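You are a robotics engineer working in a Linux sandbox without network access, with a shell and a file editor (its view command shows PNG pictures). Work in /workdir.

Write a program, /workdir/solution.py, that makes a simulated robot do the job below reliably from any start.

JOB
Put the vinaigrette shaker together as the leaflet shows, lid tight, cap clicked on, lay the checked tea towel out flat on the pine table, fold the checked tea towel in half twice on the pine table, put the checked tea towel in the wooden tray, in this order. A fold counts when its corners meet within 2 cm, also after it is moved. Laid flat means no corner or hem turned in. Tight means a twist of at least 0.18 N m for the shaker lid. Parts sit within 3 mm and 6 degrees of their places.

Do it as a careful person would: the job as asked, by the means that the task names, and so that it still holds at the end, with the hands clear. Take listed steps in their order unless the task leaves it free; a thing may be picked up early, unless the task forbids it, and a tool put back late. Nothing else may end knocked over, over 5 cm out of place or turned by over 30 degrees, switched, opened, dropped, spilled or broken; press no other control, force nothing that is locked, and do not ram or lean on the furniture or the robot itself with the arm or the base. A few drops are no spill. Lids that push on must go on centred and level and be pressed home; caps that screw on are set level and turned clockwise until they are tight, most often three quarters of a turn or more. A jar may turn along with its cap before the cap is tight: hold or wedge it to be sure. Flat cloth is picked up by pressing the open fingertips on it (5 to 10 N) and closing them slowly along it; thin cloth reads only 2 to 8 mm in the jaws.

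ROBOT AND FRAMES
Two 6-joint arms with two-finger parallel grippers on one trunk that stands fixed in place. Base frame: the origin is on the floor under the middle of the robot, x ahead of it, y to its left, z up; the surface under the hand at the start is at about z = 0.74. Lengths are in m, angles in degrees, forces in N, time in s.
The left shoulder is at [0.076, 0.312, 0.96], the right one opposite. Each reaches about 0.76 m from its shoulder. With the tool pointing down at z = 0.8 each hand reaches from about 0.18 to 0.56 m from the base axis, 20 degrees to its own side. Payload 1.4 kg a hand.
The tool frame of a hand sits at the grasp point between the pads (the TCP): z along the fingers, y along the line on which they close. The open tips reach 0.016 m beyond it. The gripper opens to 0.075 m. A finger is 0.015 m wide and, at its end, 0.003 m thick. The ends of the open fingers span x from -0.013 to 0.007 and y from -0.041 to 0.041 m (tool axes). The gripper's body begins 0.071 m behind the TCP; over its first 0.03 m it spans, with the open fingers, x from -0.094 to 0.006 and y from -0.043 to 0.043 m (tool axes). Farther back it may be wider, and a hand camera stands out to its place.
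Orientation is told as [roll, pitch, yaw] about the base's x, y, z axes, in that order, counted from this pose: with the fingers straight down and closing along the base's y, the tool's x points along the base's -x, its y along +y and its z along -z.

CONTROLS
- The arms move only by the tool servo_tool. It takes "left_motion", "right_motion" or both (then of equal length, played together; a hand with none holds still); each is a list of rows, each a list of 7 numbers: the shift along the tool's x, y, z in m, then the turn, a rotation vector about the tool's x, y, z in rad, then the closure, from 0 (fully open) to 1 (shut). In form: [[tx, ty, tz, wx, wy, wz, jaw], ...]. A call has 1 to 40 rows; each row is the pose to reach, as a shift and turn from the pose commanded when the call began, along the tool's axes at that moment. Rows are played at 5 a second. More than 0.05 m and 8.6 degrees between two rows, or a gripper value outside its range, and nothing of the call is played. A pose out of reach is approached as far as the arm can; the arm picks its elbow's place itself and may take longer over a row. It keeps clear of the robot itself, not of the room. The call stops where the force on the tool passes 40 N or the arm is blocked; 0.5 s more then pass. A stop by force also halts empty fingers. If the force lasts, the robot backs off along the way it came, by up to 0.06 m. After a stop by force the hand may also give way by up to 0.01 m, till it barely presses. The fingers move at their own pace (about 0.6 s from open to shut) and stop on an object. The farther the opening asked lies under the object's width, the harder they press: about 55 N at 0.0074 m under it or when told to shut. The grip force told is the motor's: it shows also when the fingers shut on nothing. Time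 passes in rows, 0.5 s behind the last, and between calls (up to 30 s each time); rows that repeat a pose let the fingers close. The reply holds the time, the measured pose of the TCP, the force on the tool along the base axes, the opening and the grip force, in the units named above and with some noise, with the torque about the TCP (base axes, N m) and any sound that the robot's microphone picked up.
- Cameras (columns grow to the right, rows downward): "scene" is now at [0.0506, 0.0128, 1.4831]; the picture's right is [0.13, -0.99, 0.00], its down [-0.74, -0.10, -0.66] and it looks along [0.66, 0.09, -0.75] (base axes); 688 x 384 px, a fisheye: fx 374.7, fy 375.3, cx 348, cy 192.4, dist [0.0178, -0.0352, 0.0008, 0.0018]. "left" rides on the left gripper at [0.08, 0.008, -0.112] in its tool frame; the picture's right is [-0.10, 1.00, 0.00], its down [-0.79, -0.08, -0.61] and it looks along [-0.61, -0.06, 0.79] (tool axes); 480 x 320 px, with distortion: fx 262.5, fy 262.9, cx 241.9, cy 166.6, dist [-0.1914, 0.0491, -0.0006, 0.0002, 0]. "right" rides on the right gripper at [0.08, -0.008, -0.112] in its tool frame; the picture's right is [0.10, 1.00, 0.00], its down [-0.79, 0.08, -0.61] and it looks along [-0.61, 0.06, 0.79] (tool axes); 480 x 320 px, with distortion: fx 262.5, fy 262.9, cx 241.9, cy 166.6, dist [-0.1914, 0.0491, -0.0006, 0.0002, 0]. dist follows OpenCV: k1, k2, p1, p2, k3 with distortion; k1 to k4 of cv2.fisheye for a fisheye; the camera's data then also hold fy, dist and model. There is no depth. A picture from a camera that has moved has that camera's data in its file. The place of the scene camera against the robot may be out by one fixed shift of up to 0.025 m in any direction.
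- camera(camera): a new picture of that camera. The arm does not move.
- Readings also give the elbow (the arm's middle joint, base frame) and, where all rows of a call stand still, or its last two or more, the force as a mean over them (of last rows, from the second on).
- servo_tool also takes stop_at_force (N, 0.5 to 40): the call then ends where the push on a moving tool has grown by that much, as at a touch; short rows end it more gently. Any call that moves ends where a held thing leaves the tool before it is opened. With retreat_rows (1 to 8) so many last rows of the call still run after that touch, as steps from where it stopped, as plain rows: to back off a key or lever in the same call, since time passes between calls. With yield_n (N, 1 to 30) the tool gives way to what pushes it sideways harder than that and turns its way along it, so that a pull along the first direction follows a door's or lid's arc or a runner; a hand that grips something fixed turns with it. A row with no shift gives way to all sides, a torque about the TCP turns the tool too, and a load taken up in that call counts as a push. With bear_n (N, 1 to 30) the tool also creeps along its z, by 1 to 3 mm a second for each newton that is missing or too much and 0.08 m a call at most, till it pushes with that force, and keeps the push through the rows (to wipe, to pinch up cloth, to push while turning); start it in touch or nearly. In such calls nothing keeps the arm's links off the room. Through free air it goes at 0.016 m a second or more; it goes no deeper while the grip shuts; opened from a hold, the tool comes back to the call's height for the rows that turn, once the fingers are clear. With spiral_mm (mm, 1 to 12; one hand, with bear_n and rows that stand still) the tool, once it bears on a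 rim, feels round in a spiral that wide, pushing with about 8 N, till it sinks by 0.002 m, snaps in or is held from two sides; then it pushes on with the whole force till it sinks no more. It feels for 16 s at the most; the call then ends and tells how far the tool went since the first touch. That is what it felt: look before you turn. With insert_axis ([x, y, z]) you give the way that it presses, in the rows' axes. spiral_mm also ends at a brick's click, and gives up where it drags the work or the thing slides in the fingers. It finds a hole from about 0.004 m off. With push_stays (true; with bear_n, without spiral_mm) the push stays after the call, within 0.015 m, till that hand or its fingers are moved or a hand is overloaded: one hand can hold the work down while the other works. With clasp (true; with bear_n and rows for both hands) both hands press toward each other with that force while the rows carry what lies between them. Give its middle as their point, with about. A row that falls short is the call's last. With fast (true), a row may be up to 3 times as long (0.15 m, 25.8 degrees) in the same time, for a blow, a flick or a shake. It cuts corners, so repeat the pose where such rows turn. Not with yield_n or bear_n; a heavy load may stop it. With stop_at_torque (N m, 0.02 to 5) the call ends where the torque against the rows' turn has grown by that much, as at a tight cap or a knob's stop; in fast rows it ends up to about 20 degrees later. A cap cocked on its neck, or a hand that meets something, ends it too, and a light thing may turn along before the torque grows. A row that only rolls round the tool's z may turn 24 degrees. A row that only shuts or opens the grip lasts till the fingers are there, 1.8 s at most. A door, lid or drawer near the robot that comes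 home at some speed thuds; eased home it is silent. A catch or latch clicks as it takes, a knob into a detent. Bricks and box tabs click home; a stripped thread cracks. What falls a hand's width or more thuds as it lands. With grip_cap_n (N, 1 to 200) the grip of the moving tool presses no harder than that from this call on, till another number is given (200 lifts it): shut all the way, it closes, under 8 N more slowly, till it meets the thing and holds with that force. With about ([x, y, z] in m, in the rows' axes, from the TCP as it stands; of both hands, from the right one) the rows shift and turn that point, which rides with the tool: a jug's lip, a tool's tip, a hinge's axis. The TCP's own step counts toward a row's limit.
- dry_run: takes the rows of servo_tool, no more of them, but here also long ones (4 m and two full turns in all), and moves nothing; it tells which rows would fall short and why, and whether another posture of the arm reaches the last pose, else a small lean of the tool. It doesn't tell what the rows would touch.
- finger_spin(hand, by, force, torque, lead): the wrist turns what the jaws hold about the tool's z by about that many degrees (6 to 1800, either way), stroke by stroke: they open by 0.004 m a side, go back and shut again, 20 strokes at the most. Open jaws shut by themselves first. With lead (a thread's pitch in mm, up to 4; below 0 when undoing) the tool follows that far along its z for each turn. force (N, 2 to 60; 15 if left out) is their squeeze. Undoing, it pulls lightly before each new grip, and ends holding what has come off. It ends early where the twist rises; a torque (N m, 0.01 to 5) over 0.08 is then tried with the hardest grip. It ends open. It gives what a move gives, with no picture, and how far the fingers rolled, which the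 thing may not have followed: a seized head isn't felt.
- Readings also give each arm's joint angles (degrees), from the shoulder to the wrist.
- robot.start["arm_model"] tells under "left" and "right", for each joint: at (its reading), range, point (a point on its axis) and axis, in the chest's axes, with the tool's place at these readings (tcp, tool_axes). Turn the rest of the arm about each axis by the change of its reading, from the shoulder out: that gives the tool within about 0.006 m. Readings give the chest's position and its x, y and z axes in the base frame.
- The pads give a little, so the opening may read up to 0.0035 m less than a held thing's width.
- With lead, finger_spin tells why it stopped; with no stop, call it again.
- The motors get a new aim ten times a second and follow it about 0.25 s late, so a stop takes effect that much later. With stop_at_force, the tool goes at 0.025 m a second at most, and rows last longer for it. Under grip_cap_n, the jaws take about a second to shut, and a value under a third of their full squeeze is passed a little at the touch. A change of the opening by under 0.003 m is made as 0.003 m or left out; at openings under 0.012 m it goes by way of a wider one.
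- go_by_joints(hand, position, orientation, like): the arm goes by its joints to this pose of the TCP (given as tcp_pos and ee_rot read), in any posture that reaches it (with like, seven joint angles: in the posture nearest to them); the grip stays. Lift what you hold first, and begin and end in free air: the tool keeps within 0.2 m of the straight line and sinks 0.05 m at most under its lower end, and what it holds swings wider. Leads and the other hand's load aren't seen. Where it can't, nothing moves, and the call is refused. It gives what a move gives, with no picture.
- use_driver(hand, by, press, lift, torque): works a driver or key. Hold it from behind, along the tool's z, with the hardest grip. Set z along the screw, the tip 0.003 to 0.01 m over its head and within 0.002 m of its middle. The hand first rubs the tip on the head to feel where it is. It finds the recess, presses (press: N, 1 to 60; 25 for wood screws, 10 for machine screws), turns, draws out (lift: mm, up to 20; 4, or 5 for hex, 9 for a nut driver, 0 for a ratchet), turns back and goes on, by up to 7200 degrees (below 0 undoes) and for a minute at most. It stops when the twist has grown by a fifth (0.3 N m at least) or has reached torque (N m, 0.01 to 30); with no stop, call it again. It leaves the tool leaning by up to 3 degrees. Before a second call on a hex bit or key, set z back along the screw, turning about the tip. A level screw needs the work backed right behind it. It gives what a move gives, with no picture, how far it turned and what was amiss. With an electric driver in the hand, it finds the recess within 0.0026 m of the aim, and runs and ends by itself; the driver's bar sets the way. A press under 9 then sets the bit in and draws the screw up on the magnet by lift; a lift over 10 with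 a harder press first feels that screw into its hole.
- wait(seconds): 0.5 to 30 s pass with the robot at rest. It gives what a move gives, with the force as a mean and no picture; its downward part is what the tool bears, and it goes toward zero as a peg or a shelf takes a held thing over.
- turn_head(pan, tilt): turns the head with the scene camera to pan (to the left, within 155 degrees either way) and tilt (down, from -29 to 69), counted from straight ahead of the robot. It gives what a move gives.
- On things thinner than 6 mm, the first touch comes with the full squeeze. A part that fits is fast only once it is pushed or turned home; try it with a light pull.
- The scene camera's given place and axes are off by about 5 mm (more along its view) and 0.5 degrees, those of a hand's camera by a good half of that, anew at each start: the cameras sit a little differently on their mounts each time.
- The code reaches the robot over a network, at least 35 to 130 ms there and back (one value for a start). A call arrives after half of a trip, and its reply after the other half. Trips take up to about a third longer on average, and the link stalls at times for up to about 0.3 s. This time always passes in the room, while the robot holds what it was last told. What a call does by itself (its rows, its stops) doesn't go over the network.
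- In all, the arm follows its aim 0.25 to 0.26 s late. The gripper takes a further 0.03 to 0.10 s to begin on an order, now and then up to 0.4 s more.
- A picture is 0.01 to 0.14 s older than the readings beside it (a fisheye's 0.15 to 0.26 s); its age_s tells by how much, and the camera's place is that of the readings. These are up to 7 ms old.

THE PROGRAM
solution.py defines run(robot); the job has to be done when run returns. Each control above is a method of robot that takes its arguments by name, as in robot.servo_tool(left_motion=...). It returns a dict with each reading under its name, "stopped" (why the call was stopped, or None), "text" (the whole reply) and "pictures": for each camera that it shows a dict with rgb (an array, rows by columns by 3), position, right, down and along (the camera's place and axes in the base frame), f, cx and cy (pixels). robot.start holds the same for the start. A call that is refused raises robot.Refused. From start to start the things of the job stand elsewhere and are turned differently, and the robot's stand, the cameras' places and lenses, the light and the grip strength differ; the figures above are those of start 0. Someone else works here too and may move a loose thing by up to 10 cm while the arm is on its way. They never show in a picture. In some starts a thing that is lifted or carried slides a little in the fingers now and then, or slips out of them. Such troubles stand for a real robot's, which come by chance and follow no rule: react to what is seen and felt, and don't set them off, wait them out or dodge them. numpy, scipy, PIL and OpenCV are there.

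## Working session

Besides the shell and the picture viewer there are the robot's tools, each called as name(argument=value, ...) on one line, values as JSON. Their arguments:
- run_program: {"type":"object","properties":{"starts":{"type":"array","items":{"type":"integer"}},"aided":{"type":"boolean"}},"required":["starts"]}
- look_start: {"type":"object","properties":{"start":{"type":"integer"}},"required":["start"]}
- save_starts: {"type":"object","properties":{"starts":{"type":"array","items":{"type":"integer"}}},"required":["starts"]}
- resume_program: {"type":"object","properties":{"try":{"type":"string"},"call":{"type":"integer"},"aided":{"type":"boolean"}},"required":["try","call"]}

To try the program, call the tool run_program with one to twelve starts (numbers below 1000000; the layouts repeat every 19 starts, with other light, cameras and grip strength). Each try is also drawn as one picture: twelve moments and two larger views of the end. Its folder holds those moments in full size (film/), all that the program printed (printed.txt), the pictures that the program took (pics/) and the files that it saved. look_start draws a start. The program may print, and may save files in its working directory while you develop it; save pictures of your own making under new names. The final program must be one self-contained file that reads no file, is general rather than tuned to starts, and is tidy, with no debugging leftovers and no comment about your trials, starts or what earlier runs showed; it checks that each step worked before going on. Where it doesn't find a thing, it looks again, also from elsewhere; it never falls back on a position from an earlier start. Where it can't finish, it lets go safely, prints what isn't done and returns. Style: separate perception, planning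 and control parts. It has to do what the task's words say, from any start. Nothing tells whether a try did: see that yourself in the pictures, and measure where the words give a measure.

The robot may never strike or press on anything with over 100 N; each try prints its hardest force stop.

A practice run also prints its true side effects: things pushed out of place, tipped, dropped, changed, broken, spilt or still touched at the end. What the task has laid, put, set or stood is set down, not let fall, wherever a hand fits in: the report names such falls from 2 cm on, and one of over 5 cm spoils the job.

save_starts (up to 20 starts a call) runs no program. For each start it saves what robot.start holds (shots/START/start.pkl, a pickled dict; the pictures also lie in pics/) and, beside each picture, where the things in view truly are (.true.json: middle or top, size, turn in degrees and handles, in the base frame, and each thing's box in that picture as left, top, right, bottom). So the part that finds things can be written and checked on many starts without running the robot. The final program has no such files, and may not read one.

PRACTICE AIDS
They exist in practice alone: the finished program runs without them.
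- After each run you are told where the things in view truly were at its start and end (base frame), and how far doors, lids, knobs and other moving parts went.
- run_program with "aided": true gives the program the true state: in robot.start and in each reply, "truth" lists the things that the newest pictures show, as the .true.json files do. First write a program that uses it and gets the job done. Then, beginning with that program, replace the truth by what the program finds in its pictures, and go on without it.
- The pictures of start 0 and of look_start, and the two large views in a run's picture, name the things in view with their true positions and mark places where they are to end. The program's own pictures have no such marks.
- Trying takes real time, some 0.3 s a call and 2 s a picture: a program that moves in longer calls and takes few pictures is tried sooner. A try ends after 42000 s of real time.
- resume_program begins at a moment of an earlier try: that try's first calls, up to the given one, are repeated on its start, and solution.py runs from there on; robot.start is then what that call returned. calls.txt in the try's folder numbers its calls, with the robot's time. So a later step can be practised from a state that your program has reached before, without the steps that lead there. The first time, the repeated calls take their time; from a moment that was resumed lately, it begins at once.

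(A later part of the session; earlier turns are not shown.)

```bash
cd /workdir/dev; cat src/60_towel.py
```

```text
def fingertips(arm):
    return arm.pose.to_base(TIPS)


class ClothHandler:
    """Pinches, carries and lets go of cloth. `phase` tells where the corner that ends on top lies among the checks."""

    EMPTY = 0.0003

    def __init__(self, rig, layout, parts, phase=None):
        self.rig, self.layout, self.phase = rig, layout, phase
        self.room = Room(layout, parts, heap=False)
        self.grips, self.yaw = {}, 0.0

    def survey(self):
        return Cloth(self.rig.look(), self.layout)

    def measure(self, yaw):
        """The towel as a Sheet whose axis has about this bearing."""
        sheet = Sheet(self.survey(), yaw)
        self.yaw = sheet.yaw
        return sheet

    def judge(self, fault, complaint):
        """A fault of over 1 has the towel laid out anew; when time runs short, only a gross one does."""
        if fault > (1 if self.rig.has_time(400) else 3):
            raise Untidy(complaint)
        if fault > 1:
            print(f"It may be that {complaint}.")

    def checked(self, yaw, size, complaint, leeway=1.2):
        """The towel as a Sheet, if its outline has this size and so shows that the layers lie on one another."""
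        sheet = self.measure(yaw)
        trace("checked", round(self.rig.time), terse(mm(sheet.extents().T), mm(sheet.raggedness()), round(sheet.yaw)), fold_truth(sheet.yaw, size is HALVED), level=0)  #DBG
        self.judge(max(abs(sheet.extents() - size).max() / 0.011, sheet.raggedness() / 0.024) / leeway, complaint)
        return sheet

    def check_corners(self, sheet, complaint, hidden=()):
        """Looks at the quartered sheet's corners from close by. Those of the lower layers may be known from before they were `hidden`."""
        right, corner = self.rig.right, sheet.corner(-1, -1).tip
        self.rig.travel(right, plan_look(right, corner, sheet.yaw + 45, self.room), hold=3, gap=WIDEST)
        cloth = self.glance(right, corner)
        self.rig.travel(right, parking(right), pace=0.04)
        step = cloth.step(corner, sheet.yaw)
        corners = np.array([*step, cloth.own_corner(step.mean(0), sheet.yaw, self.phase), *hidden])
        trace("corners", terse(mm((corners - C()[LAYERS[0]])[:, :2] @ rotation(UP * sheet.yaw)[:2, :2]), mm(norm(corners[:, None] - corners).max())), level=0); keep("corners", corner, sheet.yaw, self.phase, hidden)  #DBG
        self.judge(norm(corners[:, None] - corners).max() / 0.021, complaint)

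    def persist(self, work, sheet, size):
        """Does a work on a sheet of this size, and begins it again after a trouble that has left the sheet as it was."""
        self.yaw = sheet.yaw
        for last in (False, False, True):
            mark(f"{type(self).__name__}{ncall()}", self)  #DBG
            try:
                return work(sheet)
            except SETBACKS as trouble:
                report(trouble)
                self.free_hands()
                if last or isinstance(trouble, Untidy):
                    raise Untidy(str(trouble)) from trouble
            sheet = self.checked(self.yaw, size, "the towel has been disturbed")

    def glance(self, arm, point):
        return Cloth(self.rig.look(arm), self.layout, patch(point))

    def hover(self, poses):
        """Brings the open hands over {arm: Pose}, to where their cameras have a good view."""
        self.rig.follow({arm: [overhead(arm, pose.shifted(vec(0, 0.06 * arm.side, 0))), hovering(arm, pose)]
                         for arm, pose in poses.items()}, hold=3, gap=WIDEST, grip_cap_n=200)

    def press(self, poses, force):
        """Sets the fingertips down at {arm: Pose}. Returns how far over these they came to rest."""
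        pushes, low = dict.fromkeys(poses, 0.0), {arm: pose.raised(0.004) for arm, pose in poses.items()}
        self.rig.straight(low, pace=0.006, free=False)
        for _ in range(7):
            light = [arm for arm in poses if arm.force[2] < force - 2]
            if not light:
                break
            for arm in light:
                pushes[arm] += min(force - arm.force[2], 4 if arm.force[2] < 3 else 7)
            self.rig.follow({arm: [low[arm]] for arm in light}, least=2, push={arm: -UP * pushes[arm] for arm in light}, free=False)
        trace("pressed", [(mm(a.pose.p - p.p), round(a.force[2], 1)) for a, p in poses.items()])  #DBG
        return {arm: arm.pose.p[2] - pose.p[2] for arm, pose in poses.items()}

    def press_on(self, poses, gap, force, within=0.0025):
        """The same for open hands that hover, and are first brought to within so much of their places."""
        high = {arm: pose.raised(0.02) for arm, pose in poses.items()}
        self.rig.straight(high, pace=0.015, gap=gap)
        self.rig.settle(high, within=within, tries=4)
        return self.press(poses, force)

    def level(self, arms, gap):
        """Tips the pressing hands till both fingers of each bear."""
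        bounds, last = {arm: [-math.inf, math.inf] for arm in arms}, dict.fromkeys(arms, 0)
        log = {arm: [] for arm in arms}  #DBG
        for _ in range(9):
            goals = {}
            for arm in arms:
                axes, roll = arm.pose.R, math.degrees(arm.pose.R[2, 1])
                lever = (arm.torque - np.cross(axes @ TIPS, arm.force)) @ unit(np.cross(axes[:, 1], UP)) / max(arm.force[2], 3)
                log[arm].append(mm(lever))  #DBG
                if abs(lever) > 0.22 * gap:
                    way, bounds[arm][int(lever < 0)] = np.sign(lever), roll
                    step = np.clip((bounds[arm][int(lever > 0)] - roll) * way / 2, 0.2, 0.8 * min(2 * abs(lever) / gap, 1) ** 2 + 0.1)
                    goals[arm], last[arm] = rolled(arm.target, way * (step + 0.3 * (way != last[arm]))), way
            if not goals:
                break
            self.rig.nudge(goals)
        trace("level", list(log.values()))  #DBG

    def work_jaws(self, goals, gap, rows):
        """Opens or shuts the fingers on cloth while the hands go to {arm: Pose}.

        Cloth that gives in the jaws ends a call as if it had been dropped, so the call is taken up again.
        """
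        push, before = {arm: arm.load for arm in goals}, {arm: (arm.goal, arm.course, arm.load) for arm in goals}
        for _ in range(4):
            with contextlib.suppress(Dropped):
                return self.rig.follow({arm: [pose] for arm, pose in goals.items()}, gap=gap, push=push, least=rows, hold=3, free=False)
            for arm in goals:
                arm.gap, (arm.goal, arm.course, arm.load), rows = arm.opening, before[arm], 2
            with contextlib.suppress(Dropped):
                self.rig.play({arm: [Step(arm.goal, arm.gap, arm.load)] for arm in goals}, free=False)

    def pinch(self, inwards, sags, advance=0.0):
        """Shuts the pressing fingers along the cloth and lifts them clear.

        {arm: bearing} leads into the cloth; the hands may advance that way as they shut.
        """
        self.work_jaws({arm: arm.target.shifted(heading(inward) * advance) for arm, inward in inwards.items()}, 0, rows=3)
        with contextlib.suppress(Dropped):
            self.rig.straight({arm: arm.pose.raised(0.006) for arm in inwards}, pace=0.01)
        self.grips.update({arm: Grip(station_of(arm), inward, sags[arm]) for arm, inward in inwards.items()})
        trace("pinched", [(a.name, a.opening, round(yaw_of(a.pose)), round(angle_between(a.pose.R[:, 2], -UP)), towel_held(a)) for a in inwards])  #DBG
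        self.check_grips()

    def approach(self, poses):
        """Hovers over {arm: Pose}. A hand that holds the towel leans out of the way."""
        if None in poses.values():
            raise Trouble("the towel's edge is out of reach")
        for holder, (arm, pose) in itertools.product(self.grips, poses.items()):
            self.rig.straight({holder: giving_way(holder, arm, [pose, hovering(arm, pose)])}, pace=0.012)
        self.hover(poses)

    def press_ridges(self, sheet, ridges, gap):
        """Sets the open fingers down for {arm: Ridge}, after a close look at each place. Returns what `pinch` takes."""
        inwards = {arm: sheet.yaw + ridge.inward for arm, ridge in ridges.items()}
        points = {arm: sheet.at(*ridge.spot) + heading(inwards[arm]) * ridge.inset for arm, ridge in ridges.items()}
        poses = {arm: plan_ridge(arm, points[arm], inwards[arm], self.room, gap, ridge.pitch, ridge.leeway)
                 for arm, ridge in ridges.items()}
        self.approach(poses)
        for arm, ridge in ridges.items():
            cloth, inward = self.glance(arm, points[arm]), heading(inwards[arm])
            seen = sheet.seen_again(ridge.spot, cloth)
            edge = sheet.at(*ridge.spot) if seen is None else seen
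            beyond = cloth.edge_offset(edge, heading(inwards[arm] + 90), -inward, (-0.02, 0.02), 0.018 if seen is None else 0.03)
            trace("ridge", arm.name, None if seen is None else mm(seen - sheet.at(*ridge.spot)), beyond and mm(beyond))  #DBG
            if seen is None and beyond is None:
                raise Trouble("the towel is not where it was")
            point = edge + inward * (ridge.inset - (beyond or 0))
            poses[arm] = poses[arm].shifted(point - points[arm])
            if awkwardness(arm, poses[arm], self.room, gap, sink=PRESS_DEPTH) == math.inf:
                poses[arm] = plan_ridge(arm, point, inwards[arm], self.room, gap, ridge.pitch, ridge.leeway)
                self.approach({arm: poses[arm]})
        sags = self.press_on(poses, gap, 10, 0.0015)
        self.level(poses, gap)
        return inwards, sags

    def smooth_out(self, goals, gap):
        """Opens the pressing fingers while the hands go to {arm: Pose}, which flattens the ridges that they had pinched up."""
        self.work_jaws(goals, gap, rows=8)
        self.rig.relax(*goals)
        self.release(*goals, gap=gap)

    def pat(self, corners, puller=None):
        """Turns {arm: Corner} down. The fingers stay off the cloth on their way, as they would drag it along.

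        A `puller` then draws its corner outward while the other hand keeps pressing.
        """
        strokes = {arm: stroke for arm, corner in corners.items() if (stroke := plan_stroke(self.rig.arms, arm, corner, self.room, 0.008))}
        if not strokes:
            return
        self.rig.follow({arm: [overhead(arm, stroke[0], 0.86), stroke[0].raised(0.025)] for arm, stroke in strokes.items()}, gap=0.008)
        sags = self.press({arm: stroke[0] for arm, stroke in strokes.items()}, 5)
        self.rig.follow({arm: [pose.raised(max(sags[arm], -0.002)) for pose in stroke[1:-1]] for arm, stroke in strokes.items()}, pace=0.008)
        self.press({arm: stroke[-1] for arm, stroke in strokes.items()}, 7)
        if puller and len(strokes) > 1:
            routes = {arm: [arm.target.shifted(-0.02 * corners[arm].inward * (arm is puller))] for arm in strokes}
            if puller.margin(routes[puller][0]) > 1:
                self.rig.follow(routes, pace=0.004, push={arm: arm.load for arm in strokes}, free=False)
                trace("pulled", [(mm(a.pose.p - a.target.p), a.force) for a in strokes])  #DBG
                self.rig.relax(*strokes)
        self.rig.straight({arm: overhead(arm, arm.target, arm.target.p[2] + 0.02) for arm in strokes}, pace=0.012, hold=0)
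        self.rig.straight({arm: overhead(arm, stroke[0], 0.86) for arm, stroke in strokes.items()}, hold=0)
        trace("patted", [arm.name for arm in strokes])  #DBG

    def check_grips(self):
        for arm in self.grips:
            if arm.opening < self.EMPTY:
                raise Dropped(f"the {arm.name} hand has no hold on the towel")

    def carry(self, ways, pace=0.025, **options):
        """Takes the fingertips together along {arm: [Station]}, and goes on if the cloth only gave in the jaws."""
        routes = plan_carry(self.rig.arms, ways)
        trace("carry", round(min(arm_gap(self.rig.arms, dict(zip(routes, ps))) for ps in zip(*routes.values())), 3), [(max(round(angle_between(p.R[:, 2], -UP)) for p in r), round(angle_between(r[-1].R[:, 2], -UP)), round(yaw_of(r[-1])), round(1000 * norm(r[-1].to_base(TIPS) - ways[a][-1].point))) for a, r in routes.items()])  #DBG
        for _ in range(3):
            with contextlib.suppress(Dropped):
                self.rig.follow(routes, pace=pace, **options)
                break
            self.check_grips()
            reached = np.argmin(sum(norm(np.array([pose.p for pose in route]) - arm.pose.p) for arm, route in routes.items()))
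            routes = {arm: route[reached:] for arm, route in routes.items()}
        self.check_grips()

    def release(self, *arms, gap=0.045):
        """Opens the fingers and takes them up over everything."""
        for arm in arms:
            self.grips.pop(arm, None)
        self.work_jaws({arm: arm.target for arm in arms}, gap, rows=5)
        self.rig.straight({arm: overhead(arm, arm.target, arm.target.p[2] + 0.05) for arm in arms}, pace=0.012, hold=0)
        self.rig.straight({arm: overhead(arm, arm.target.shifted(vec(0, 0.04 * arm.side, 0))) for arm in arms}, hold=0)

    def put_down(self, *arms):
        """Lowers what the hands hold onto whatever lies under them and lets go."""
        heights = ndimage.maximum_filter(self.layout.heights * ~self.layout.leaflet, 19)
        stations = {arm: station_of(arm) for arm in arms}
        for station in stations.values():
            station.point[2] = TABLE + 0.018 + self.layout.at(station.point[None], heights)[0]
        self.rig.follow(plan_carry(self.rig.arms, {arm: [station] for arm, station in stations.items()}), pace=0.02)
        self.release(*arms)

    def free_hands(self):
        """Sets the towel down in the middle of the bare pine, if it is held aloft, and parks the hands."""
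        self.grips = {arm: grip for arm, grip in self.grips.items() if arm.opening >= self.EMPTY}
        with contextlib.suppress(Trouble):
            if idle := [arm for arm in self.rig.arms if arm not in self.grips]:
                self.release(*idle)
                park(self.rig, *idle)
            if any(fingertips(arm)[2] > TABLE + 0.025 for arm in self.grips):
                self.carry(plan_setting_down(self.layout, {arm: station_of(arm) for arm in self.grips}))
                self.put_down(*self.grips)
        with contextlib.suppress(Trouble):
            if self.grips:
                self.release(*self.grips)
        self.grips.clear()
        withdraw(self.rig)


class Spreader(ClothHandler):
    """Opens the towel out and lays it flat, with a long hem toward the robot.

    `side` tells in which direction the hands go as they lay cloth down, or which long hem is meant.
    """

    AWAY, BACK = 1, -1
    INSET, PULL, TRAILING = 0.02, 3, 45
    HELD_INSET, GATHERED = 0.032, 0.046

    def __init__(self, rig, layout, parts):
        super().__init__(rig, layout, parts)
        self.place = plan_spread(layout)
        self.depths = 0.17, self.place.centre[0] + room_beyond(layout, self.place)

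    @staticmethod
< truncated lines 267-277 >
...  """Pinches {arm: Corner}, after a close look at each. A hand that misses tries again, farther in."""
        poses = {arm: self.corner_pose(arm, corner, facing, misses) for arm, corner in corners.items()}
        if None in poses.values():
            raise Trouble("a corner of the towel is out of reach")
        self.hover(poses)
        for arm, corner in corners.items():
            cloth = self.glance(arm, corner.tip)
            seen = cloth.corner_near(corner, 0.025) or cloth.corner_toward(-corner.inward, corner.tip, 0.07)
            trace("corner", arm.name, round(corner.angle), corner.sound, seen and (round(seen.angle), mm(seen.tip - corner.tip), near_truth(seen.tip)))  #DBG
            if seen is None:
                raise Trouble("the towel is not where it was")
            corners = {**corners, arm: replace(corner, tip=seen.tip, inward=seen.inward if seen.angle < 110 else corner.inward)}
            poses[arm] = self.corner_pose(arm, corners[arm], facing, misses) or poses[arm]
        gap = max(self.gap_for(corner, misses) for corner in corners.values())
        sags = self.press_on(poses, gap, 10 + misses)
        self.level([arm for arm in corners if corners[arm].sound or misses], gap)
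        try:
            self.pinch({arm: bearing(corner.inward) for arm, corner in corners.items()}, sags)
        except Dropped:
            if misses == 2:
                raise
            missed = {arm: corner for arm, corner in corners.items() if arm.opening < self.EMPTY}
            self.release(*missed)
            self.take_corners(missed, facing, misses + 1)

    def span(self):
        return norm(fingertips(self.rig.left) - fingertips(self.rig.right))

    def station(self, arm, along, height, span, trailing):
        """A hand's station over the towel's place. Its corner points at the other's, and `trailing` degrees away from the robot."""
        station = self.grips[arm].station(self.place.at(along, arm.side * span / 2, TABLE + height), self.place.yaw - arm.side * (90 - trailing))
        return Station(vec(np.clip(station.point[0], *self.depths), station.point[1:]), np.clip(station.yaw, -95, 95), UPRIGHT)

    def pull(self, force):
        return {arm: heading(self.place.yaw + 90 * arm.side) * force for arm in self.rig.arms}

    def abreast(self, stations, span, trailing, pull=0, **options):
        """Takes both hands, `span` apart, through (along, height) stations."""
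        self.carry({arm: [self.station(arm, *station, span, trailing) for station in stations] for arm in self.rig.arms},
                   push=self.pull(pull), **options)

    def lift(self):
        self.carry({arm: [replace(station_of(arm), point=at_height(fingertips(arm), max(fingertips(arm)[2], TABLE + 0.12)))]
                    for arm in self.rig.arms}, hold=0)

    def stretch(self, station, trailing):
        """Lifts the towel and moves the hands apart till it holds them back. Returns its length between them."""
        span = self.span() - 0.015
        self.lift()
        for wanted in np.arange(span, 0.68, 0.02):
            self.abreast([station], wanted, trailing, free=wanted == span)
            tension = -np.mean([arm.force @ way for arm, way in self.pull(1).items()])
            if tension > self.PULL and wanted > span:
                trace("stretched", span, wanted, self.span(), tension, towel_truth(self.rig.look() and None))  #DBG
                return self.span() - 0.001 * (tension - self.PULL)
        raise Dropped("the towel does not come taut between the hands")

    def trail(self):
        """Hangs the towel from the right hand and trails it over the table. Returns its lowest corner.

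        If it hangs shorter than its diagonal, the way is scaled down to suit.
        """
        right, y, scale = self.rig.right, min(self.place.centre[1] + 0.17, 0.07), 1
        start = station_of(right)
        self.carry({right: [replace(start, point=at_height(start.point, 0.9) + vec(0.2 * (0.4 - start.point[0]), 0, 0))]}, hold=0)
        for last in (False, False, True):
            way = [Station(vec(0.4, y - aside * scale, TABLE + height * scale), yaw, UPRIGHT)
                   for aside, height, yaw in ((0.06, 0.38, 20), (0, 0.63, 30), (0.1, 0.57, 0), (0.3, 0.43, -40), (0.52, 0.26, -70))]
            self.carry({right: way[:2]}, hold=6)
            self.carry({right: way[2:]})
            tip = self.survey().corner_toward(heading(90))
            trace("trailed", scale, tip and (tip.tip, round(tip.angle), near_truth(tip.tip), mm(norm(tip.tip - way[-1].point))))  #DBG
            if tip is None:
                raise Dropped("the towel does not trail on the table")
            if (last or tip.angle < 115) and self.corner_pose(self.rig.left, tip, False):
                return tip
            scale = np.clip(norm(tip.tip - way[-1].point) / 0.47, 0.55, 1)
        raise Trouble("the towel's lowest corner is out of reach")

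    def fling(self, ways, pull):
        """Takes the hands up to the start of {arm: [Station]}, through the swing at a station a row, and slowly on."""
        push = self.pull(pull)
        self.lift()
        self.carry({arm: way[:1] for arm, way in ways.items()}, hold=6, push=push)
        spy("hang")  #DBG
        routes = plan_stations(self.rig.arms, {arm: way[1:len(SWING)] for arm, way in ways.items()})
        with contextlib.suppress(Dropped):
            self.rig.play({arm: [Step(arm.joints_for(pose), arm.gap, push[arm]) for pose in route] for arm, route in routes.items()},
                          hold=0, free=False, fast=True)
        self.carry({arm: way[len(SWING):] for arm, way in ways.items()}, 0.016, push=push)

    def show(self, side, span):
        """Lays out the towel, which hangs doubled between the hands, so that the corner of one half shows."""
        way = [(side * (0.16 + ahead) - 0.008, height) for ahead, height in flinging(0.3, 0) if height > 0.06]
        self.fling({arm: [self.station(arm, *station, span, 0) for station in way] for arm in self.rig.arms}, 1)
        cloth = self.survey()
        trace("shown", side, [(round(c.angle), c.sound, mm(norm(c.tip - fingertips(self.rig.right))), near_truth(c.tip, 0.03)) for c in cloth.corners if c.tip[0] * side < 0.4 * side])  #DBG
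        return cloth

    def open_out(self, cloth):
        """From any heap: hangs the towel by a corner and takes the lowest one too, so that a third one shows.

        If the two are opposite corners, one hand changes over to the third and the towel is laid out.
        """
        (left, right), upper = self.rig.arms, 0
        first = next((corner for corner in first_corners(cloth) if self.corner_pose(right, corner, False)), None)
        if first is None:
            raise Trouble("the towel is out of reach")
        self.take_corners({right: first}, False if first.sound else None)
        self.take_corners({left: self.trail()}, False)
        span = self.stretch((0, 0.35), 0) - 0.004
        for side in (self.AWAY, self.BACK) * 2:
            cloth, held = self.show(side, span), {arm: fingertips(arm) for arm in self.rig.arms}
            if span < 0.5:
                break
            upper = side == self.AWAY and upper_half(cloth, *held.values()) or -upper
            if third := third_corner(cloth, held, upper):
                self.put_down(third[0])
                self.take_corners(dict([third]), side == self.BACK)
                return self.lay_out(-side)
        self.put_down(left, right)

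    def hem(self, cloth, side, blunt=False):
        """The corners, by hand, at the ends of a long hem; None unless both are sound, or may be `blunt`."""
        ways = {arm: heading(self.place.yaw + arm.side * (90 - 45 * side)) for arm in self.rig.arms}
        corners = {arm: cloth.corner_toward(way) for arm, way in ways.items()}
        if not all(corner and (corner.sound or blunt) for corner in corners.values()) or len(cloth.top.points) < (75 if blunt else 35):
            return None
        corners = {arm: corner if corner.sound else replace(corner, inward=-ways[arm]) for arm, corner in corners.items()}
        length = norm(np.subtract(*(cloth.top.spot(corner.tip) for corner in corners.values())))
        across = corners[self.rig.left].tip - corners[self.rig.right].tip
        trace("hem", side, blunt, mm(length), mm(norm(across)), round(bearing(across)), [(round(c.angle), near_truth(c.tip)) for c in corners.values()])  #DBG
        return corners if (10.5 if blunt else 11.8) * CHECK < length < 13.2 * CHECK and abs(bearing(across) - 90) < 30 else None

    def lay_out(self, side):
        """Hangs the towel from the held corners and lays it out, again if its free end comes to lie turned in.

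        The hands part as they open, so that no finger pushes slack into a hem. Beside the board they stay in the air.
        """
        arms, trailing, drop = self.rig.arms, -self.TRAILING * side, self.place.size[0] - self.HELD_INSET
        first = -side * self.place.size[0] / 2 - 0.012 * (side == self.BACK)
        short = max(self.place.centre[0] + first + 0.05 - self.depths[1], 0.02) * (side == self.BACK)
        *way, end = [(first + side * (drop + ahead), height) for ahead, height in flinging(drop, short)]
        span = self.stretch(way[0], trailing)
        ends = {arm: self.station(arm, *end, span, trailing) for arm in arms}
        parting = {arm: heading(self.place.yaw + arm.side * (90 + trailing))
                   * np.clip(self.layout.tray.distance(ends[arm].point) - 0.035, 0, self.GATHERED / 2) for arm in arms}
        pressing = [arm for arm in arms if self.layout.board.distance(ends[arm].point) > 0.05]
        for arm in arms:
            ends[arm].point[2] += 0 if arm in pressing else BOARD_HEIGHT + 0.002
            ends[arm] = plan_landing(arms, arm, ends[arm], parting[arm], self.room)
        for _ in range(4):
            self.fling({arm: [replace(self.station(arm, *station, span, trailing), lean=ends[arm].lean) for station in way] + [ends[arm]]
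                        for arm in arms}, self.PULL)
            tuck = self.survey().tuck([fingertips(arm) for arm in arms], [arm.chain.balls(arm.q) for arm in arms])
            trace("landed", mm(C() - (0, 0, TABLE)), "tuck", mm(min(tuck, 1)))  #DBG
            if tuck < (0.005 if side == self.BACK else 0.014):
                break
        if pressing:
            self.press({arm: arm.target.raised(-end[1]) for arm in pressing}, 7)
        self.smooth_out({arm: arm.target.shifted(parting[arm]) for arm in arms}, self.GATHERED)

    def lay_again(self, cloth, side):
        """Takes a long hem, by choice the one on this side, and lays the towel out anew. Returns which, or 0 if none shows."""
        for blunt, each in itertools.product((False, True), (side, -side)):
            if corners := self.hem(cloth, each, blunt):
                self.take_corners(corners, each == self.AWAY)
                trace("pass", each, "blunt" if blunt else "astride", self.TRAILING)  #DBG
                self.lay_out(each)
                return each
        return 0

    def smooth(self, sheet):
        """Turns the corners down and draws each diagonal taut."""
        for far, near in itertools.permutations(self.rig.arms):
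            self.pat({near: sheet.corner(self.BACK, near.side), far: sheet.corner(self.AWAY, far.side)}, far)

    def draw_into_place(self, sheet):
        """Presses on the sheet near the hem that is to lead, clear of the board, and slides it."""
        side, poses, shifts = np.sign(self.place.centre[0] - sheet.at(0, 0)[0]), {}, {}
        for arm in self.rig.arms:
            spots = [(side * (sheet.size[0] / 2 - 0.03), arm.side * aside) for aside in (0.21, 0.18, 0.15, 0.12)]
            spot = next((spot for spot in spots if self.layout.board.distance(np.array([sheet.at(*spot), self.place.at(*spot)])).min() > 0.025), spots[-1])
            point = sheet.at(*spot)
            poses[arm], shifts[arm] = plan_pinch(self.rig.arms, arm, point, any_yaw(arm, point), self.room, 0.008), self.place.at(*spot) - point
        if None in poses.values():
            raise Trouble("the towel's edge is out of reach")
        aside = np.clip(np.mean([shift[1] for shift in shifts.values()]), -0.02, 0)
        self.rig.follow({arm: [overhead(arm, pose, 0.86), pose.raised(0.025)] for arm, pose in poses.items()}, gap=0.008)
        self.press(poses, 6)
        self.rig.straight({arm: leant_into_reach(arm, goal, 2, goal.to_base(TIPS)) or arm.target for arm, shift in shifts.items()
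                           for goal in [arm.target.shifted(vec(side * max(side * shift[0], 0), aside, 0))]},
                          pace=0.006, push={arm: arm.load for arm in poses}, free=False)
        self.rig.relax(*poses)
        self.release(*poses, gap=0.008)

    def full_sheet(self, cloth):
        """The towel as a Sheet if it lies open at its full size with a long hem toward the robot, or else None."""
        if len(cloth.top.points) < 60:
            return None
        sheet = Sheet(cloth, self.place.yaw)
        trace("flat?", len(sheet.weave.points), mm(sheet.size), mm(sheet.sides()), mm(sheet.raggedness()), [int(c.sound) for c in cloth.corners], round(sheet.yaw), mm(sheet.at(-sheet.size[0] / 2, 0)[0]), *sides())  #DBG
        full = (sheet.size > (0.345, 0.485)).all() and sheet.size[0] < 0.39 and (sheet.sides() > (0.335, 0.475)).all()
        return sheet if full and abs(sheet.yaw) < 16 and sheet.raggedness() < 0.04 else None

    def in_place(self, sheet):
        return -0.013 < sheet.at(0, 0)[0] - self.place.centre[0] < 0.022 and abs(sheet.yaw) < 10

    def spread(self, anew):
        """Lays the towel out till it lies flat, and returns it as a Sheet. If `anew`, it is laid even if it lies flat already."""
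        side, passes, touches = self.BACK, 0, [None] * 4 * anew
        while True:
            cloth = self.survey()
            trace("laid", 0, towel_truth()); mark(f"laid{ncall()}", self)  #DBG
            sheet = self.full_sheet(cloth)
            if sheet and self.in_place(sheet) and touches[-1:] == [self.smooth] and sheet.raggedness() < 0.014:
                return sheet
            if not self.rig.has_time(-100 if sheet else 0):
                raise GaveUp("the towel does not come to lie flat")
            touch = sheet and (self.smooth if self.in_place(sheet) else self.draw_into_place)
            try:
                if touch and touches[-2:] != [touch] * 2 and len(touches) < 4:
                    touches.append(touch)
                    touch(sheet)
                else:
                    touches = []
                    if passes < 3 and (side := self.lay_again(cloth, -side)):
                        passes += 1
                    else:
                        side, passes = self.BACK, 0
                        self.open_out(cloth)
                park(self.rig)
            except SETBACKS as trouble:
                report(trouble)
                side, passes = -side, passes + 1
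                self.free_hands()
```

```bash
cd /workdir/dev; diff src_bak_137/60_towel.py src/60_towel.py; diff src_bak_137/32_cloth_planning.py src/32_cloth_planning.py
```

```text
33c33
<     def checked(self, yaw, size, complaint):
---
>     def checked(self, yaw, size, complaint, leeway=1.2):
37c37
<         self.judge(max(abs(sheet.extents() - size).max() / 0.011, sheet.raggedness() / 0.024), complaint)
---
>         self.judge(max(abs(sheet.extents() - size).max() / 0.011, sheet.raggedness() / 0.024) / leeway, complaint)
49c49
<         self.judge(norm(corners[:, None] - corners).max() / 0.02, complaint)
---
>         self.judge(norm(corners[:, None] - corners).max() / 0.021, complaint)
144c144
<             self.rig.straight({holder: giving_way(self.rig.arms, holder, arm, [pose, hovering(arm, pose)])}, pace=0.012)
---
>             self.rig.straight({holder: giving_way(holder, arm, [pose, hovering(arm, pose)])}, pace=0.012)
317a318,321
>     def lift(self):
>         self.carry({arm: [replace(station_of(arm), point=at_height(fingertips(arm), max(fingertips(arm)[2], TABLE + 0.12)))]
>                     for arm in self.rig.arms}, hold=0)
> 
321,322c325
<         self.carry({arm: [replace(station_of(arm), point=at_height(fingertips(arm), max(fingertips(arm)[2], TABLE + 0.12)))]
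<                     for arm in self.rig.arms}, hold=0)
---
>         self.lift()
353c356,368
<     def show(self, side):
---
>     def fling(self, ways, pull):
>         """Takes the hands up to the start of {arm: [Station]}, through the swing at a station a row, and slowly on."""
>         push = self.pull(pull)
>         self.lift()
>         self.carry({arm: way[:1] for arm, way in ways.items()}, hold=6, push=push)
>         spy("hang")  #DBG
>         routes = plan_stations(self.rig.arms, {arm: way[1:len(SWING)] for arm, way in ways.items()})
>         with contextlib.suppress(Dropped):
>             self.rig.play({arm: [Step(arm.joints_for(pose), arm.gap, push[arm]) for pose in route] for arm, route in routes.items()},
>                           hold=0, free=False, fast=True)
>         self.carry({arm: way[len(SWING):] for arm, way in ways.items()}, 0.016, push=push)
> 
>     def show(self, side, span):
355,356c370,371
<         way = [(side * along - 0.008, height) for along, height in ((-0.165, 0.35), (-0.02, 0.225), (0.06, 0.16), (0.133, 0.08))]
<         self.abreast(way, self.stretch(way[0], 0) - 0.004, 0, 1)
---
>         way = [(side * (0.16 + ahead) - 0.008, height) for ahead, height in flinging(0.3, 0) if height > 0.06]
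>         self.fling({arm: [self.station(arm, *station, span, 0) for station in way] for arm in self.rig.arms}, 1)
372,374c387,390
<         for side in (self.AWAY, self.BACK):
<             cloth, held = self.show(side), {arm: fingertips(arm) for arm in self.rig.arms}
<             if self.span() < 0.5:
---
>         span = self.stretch((0, 0.35), 0) - 0.004
>         for side in (self.AWAY, self.BACK) * 2:
>             cloth, held = self.show(side, span), {arm: fingertips(arm) for arm in self.rig.arms}
>             if span < 0.5:
376c392
<             upper = upper_half(cloth, *held.values()) if side == self.AWAY else -upper
---
>             upper = side == self.AWAY and upper_half(cloth, *held.values()) or -upper
380c396
<                 return self.lay_out(-side, 0.024)
---
>                 return self.lay_out(-side)
395,396c411,412
<     def lay_out(self, side, doubt=0.018):
<         """Hangs the towel from the held corners and lays it out.
---
>     def lay_out(self, side):
>         """Hangs the towel from the held corners and lays it out, again if its free end comes to lie turned in.
402,406c418,420
<         run_in = max(side * (self.place.centre[0] + first - self.depths[side == self.BACK]), 0)
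<         *way, end = [(first + side * (drop + ahead), height) for ahead, height in laying(drop, run_in, doubt)]
<         span = self.stretch((way[0][0] + 0.06 * side, way[0][1]), trailing)
<         self.abreast(way[:1], span, trailing, self.PULL, hold=5)
<         spy("hang")  #DBG
---
>         short = max(self.place.centre[0] + first + 0.05 - self.depths[1], 0.02) * (side == self.BACK)
>         *way, end = [(first + side * (drop + ahead), height) for ahead, height in flinging(drop, short)]
>         span = self.stretch(way[0], trailing)
414,416c428,434
<         self.carry({arm: [replace(self.station(arm, *station, span, trailing), lean=ends[arm].lean) for station in way[1:]] + [ends[arm]]
<                     for arm in arms}, 0.016, push=self.pull(self.PULL))
<         spy("landed")  #DBG
---
>         for _ in range(4):
>             self.fling({arm: [replace(self.station(arm, *station, span, trailing), lean=ends[arm].lean) for station in way] + [ends[arm]]
>                         for arm in arms}, self.PULL)
>             tuck = self.survey().tuck([fingertips(arm) for arm in arms], [arm.chain.balls(arm.q) for arm in arms])
>             trace("landed", mm(C() - (0, 0, TABLE)), "tuck", mm(min(tuck, 1)))  #DBG
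>             if tuck < (0.005 if side == self.BACK else 0.014):
>                 break
469c487
<         side, passes, touches = self.BACK, 0, [None] * 3 * anew
---
>         side, passes, touches = self.BACK, 0, [None] * 4 * anew
480c498
<                 if touch and touches[-1:] != [touch] and len(touches) < 3:
---
>                 if touch and touches[-2:] != [touch] * 2 and len(touches) < 4:
95,107c95,109
< def strain(arms, postures, stations):
<     """How much {arm: joint angles} miss {arm: Station} and crowd the robot itself, as residuals."""
<     residuals, postures = [], {arm: postures.get(arm, arm.goal) for arm in arms}
<     for arm, station in stations.items():
<         pose = arm.chain.true_pose(postures[arm], arm.errors)
<         body, wrist = pose.to_base(BODY_CORNERS), pose.to_base(Chain.WRIST) - arm.chain.base
<         residuals += [(pose.to_base(TIPS) - station.point) / 0.0002, wrap(yaw_of(pose) - station.yaw) / 2,
<                       (pose.R[:, 2] - station.fingers) / 0.4,
<                       np.maximum(vec(0.06, 0.035) - wrist @ heading(postures[arm][0]), 0) / (0.004, 0.0004),
<                       np.maximum(10 - np.minimum(postures[arm] - Chain.LOW, Chain.HIGH - postures[arm]), 0) / 1.5,
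<                       np.maximum(0.012 - body_gaps(arm.chain.balls(postures[arm])), 0) / 0.002,
<                       np.maximum(0.012 - np.minimum(platform_gaps(body), body[:, 2] - TABLE - TRAY_HEIGHT), 0) / 0.002]
<     return vec(*residuals, np.maximum(0.036 - arm_gaps(postures), 0) / 0.004)
---
> def strain(arm, q, station):
>     """How much an arm's joint angles miss a Station and crowd the robot's trunk, as residuals."""
>     pose = arm.chain.true_pose(q, arm.errors)
>     body, wrist = pose.to_base(BODY_CORNERS), pose.to_base(Chain.WRIST) - arm.chain.base
>     return vec((pose.to_base(TIPS) - station.point) / 0.0002, wrap(yaw_of(pose) - station.yaw) / 2,
>                (pose.R[:, 2] - station.fingers) / 0.4,
>                np.maximum(vec(0.06, 0.035) - wrist @ heading(q[0]), 0) / (0.004, 0.0004),
>                np.maximum(10 - np.minimum(q - Chain.LOW, Chain.HIGH - q), 0) / 1.5,
>                np.maximum(0.012 - body_gaps(arm.chain.balls(q)), 0) / 0.002,
>                np.maximum(0.012 - np.minimum(platform_gaps(body), body[:, 2] - TABLE - TRAY_HEIGHT), 0) / 0.002)
> 
> 
> def crowding(postures):
>     """How much the arms crowd each other at {arm: joint angles}, as residuals."""
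>     return np.maximum(0.036 - arm_gaps(postures), 0) / 0.004
110,114c112,133
< def plan_carry(arms, ways):
<     """The poses along {arm: [Station]}. The hands lean as far as reach and the room between them call for."""
<     tracks, routes, count = subdivided(ways), {arm: [] for arm in ways}, len(ways)
<     low, high = np.tile(Chain.LOW + 2, count), np.tile(Chain.HIGH - 2, count)
<     joints = np.clip(vec(*(arm.goal for arm in tracks)), low + 0.1, high - 0.1)
---
> def plan_postures(postures, stations):
>     """From both arms' {arm: joint angles} to those for {arm: Station}.
> 
>     The hands lean as far as reach and the room between them call for.
>     """
>     own_strain = remembered(lambda arm, q: strain(arm, q, stations[arm]))
>     low, high = np.tile(Chain.LOW + 2, len(stations)), np.tile(Chain.HIGH - 2, len(stations))
>     start = np.clip(vec(*map(postures.get, stations)), low + 0.1, high - 0.1)
> 
>     def unpacked(joints):
>         return {**postures, **dict(zip(stations, joints.reshape(-1, 6)))}
> 
>     def residuals(joints):
>         both = unpacked(joints)
>         return vec(*(own_strain(arm, both[arm]) for arm in stations), crowding(both), (joints - start) / 40)
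> 
>     return unpacked(least_squares(residuals, start, bounds=(low, high), x_scale=10, ftol=1e-3, max_nfev=25).x)
> 
> 
> def plan_stations(arms, tracks):
>     """A pose for each of {arm: [Station]}."""
>     routes, postures = {arm: [] for arm in tracks}, {arm: arm.goal for arm in arms}
116,120c135,137
<         stations, last = dict(zip(tracks, stations)), joints
<         joints = least_squares(lambda q: vec(strain(arms, dict(zip(tracks, q.reshape(-1, 6))), stations), (q - last) / 40),
<                                last, bounds=(low, high), x_scale=10, ftol=1e-3, max_nfev=25).x
<         for (arm, station), q in zip(stations.items(), joints.reshape(-1, 6)):
<             routes[arm].append(arm.chain.true_pose(q, arm.errors))
---
>         postures = plan_postures(postures, dict(zip(tracks, stations)))
>         for arm, station in zip(tracks, stations):
>             routes[arm].append(arm.chain.true_pose(postures[arm], arm.errors))
125a143,146
> def plan_carry(arms, ways):
>     return plan_stations(arms, subdivided(ways))
> 
> 
184c205
<     options = []
---
>     options, span = [], norm(np.subtract(*held.values()))
186c207
<         if arm.side != -upper and 0.38 < norm(corner.tip - held[other]) < 0.49 and 0.18 < norm(corner.tip - held[arm]) < 0.36:
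---
>         if arm.side != -upper and min(span - 0.18, 0.38) < norm(corner.tip - held[other]) < 0.49 and 0.18 < norm(corner.tip - held[arm]) < 0.36:
189c210
<             options.append((-run if run >= (4 if upper else 18) else math.inf, (arm, corner)))
---
>             options.append((-run if run >= (4 if upper else 15) else math.inf, (arm, corner)))
290c311
< def giving_way(arms, holder, other, poses):
---
> def giving_way(holder, other, poses):
292,293c313,314
<     stations, postures = {holder: station_of(holder)}, [other.joints_for(pose) for pose in poses]
<     fit = least_squares(lambda q: vec(*(strain(arms, {holder: q, other: posture}, stations) for posture in postures)),
---
>     station, postures = station_of(holder), [other.joints_for(pose) for pose in poses]
>     fit = least_squares(lambda q: vec(*(vec(strain(holder, q, station), crowding({holder: q, other: each})) for each in postures)),
310,311c331,332
< def laying(drop, run_in, doubt, drag=0.028):
<     """The (distance from the end, height) stations of hands that lay out cloth which hangs `drop` below them.
---
> def lowering(drop, top, drag=0.028):
>     """The (distance from the end, height) stations, from the height `top` down, of hands that lay out cloth of the length `drop`.
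313,314c334
<     They glide in over `run_in`, through the heights at which the hem may touch, so that the table draws it out instead
<     of turning it under. Then they go `drag` farther than the cloth is long, so that it stays taut.
---
>     They go `drag` farther than the cloth is long, so that it stays taut.
316,321c336,352
<     glide = [(-run_in, doubt + 0.03), (-run_in, doubt), (-min(drag, 0.1 * run_in), -doubt)]
<     stations = [(ahead - drop, drop + height) for ahead, height in glide]
<     for height in np.arange(drop - doubt - 0.03, 0.025, -0.025):
<         ahead = -drag * math.sqrt(height / drop) - draping(height, 0.4 * (drop - height))
<         stations.append((max(ahead, stations[-1][0]), height))
<     return stations + [(0, 0.008)]
---
>     return [(-drag * math.sqrt(height / drop) - draping(height, 0.4 * (drop - height)), height)
>             for height in np.arange(top, 0.025, -0.025)] + [(0, 0.008)]
> 
> 
> def laying(drop, run_in, doubt):
>     """The same after a glide over `run_in`, through the heights at which the hem may touch, so that the table draws it out."""
>     glide = [(-run_in, doubt + 0.03), (-run_in, doubt), (-0.1 * run_in, -doubt)]
>     glide = [(ahead - drop, drop + height) for ahead, height in glide]
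>     return glide + [(max(ahead, glide[-1][0]), height) for ahead, height in lowering(drop, drop - doubt - 0.03)]
> 
> 
> SWING = (0.16, 0.053), (0.098, 0.054), (0.05, 0.053), (0.079, 0.013), (0.075, -0.067), (0.103, -0.134), (0.164, -0.157)
> 
> 
> def flinging(drop, short):
>     """The same after a swing that drops the hem, `short` of its place, while it points outward."""
>     return [(ahead + short - drop, drop + height) for ahead, height in SWING] + lowering(drop, drop + SWING[-1][1] - 0.02)
```

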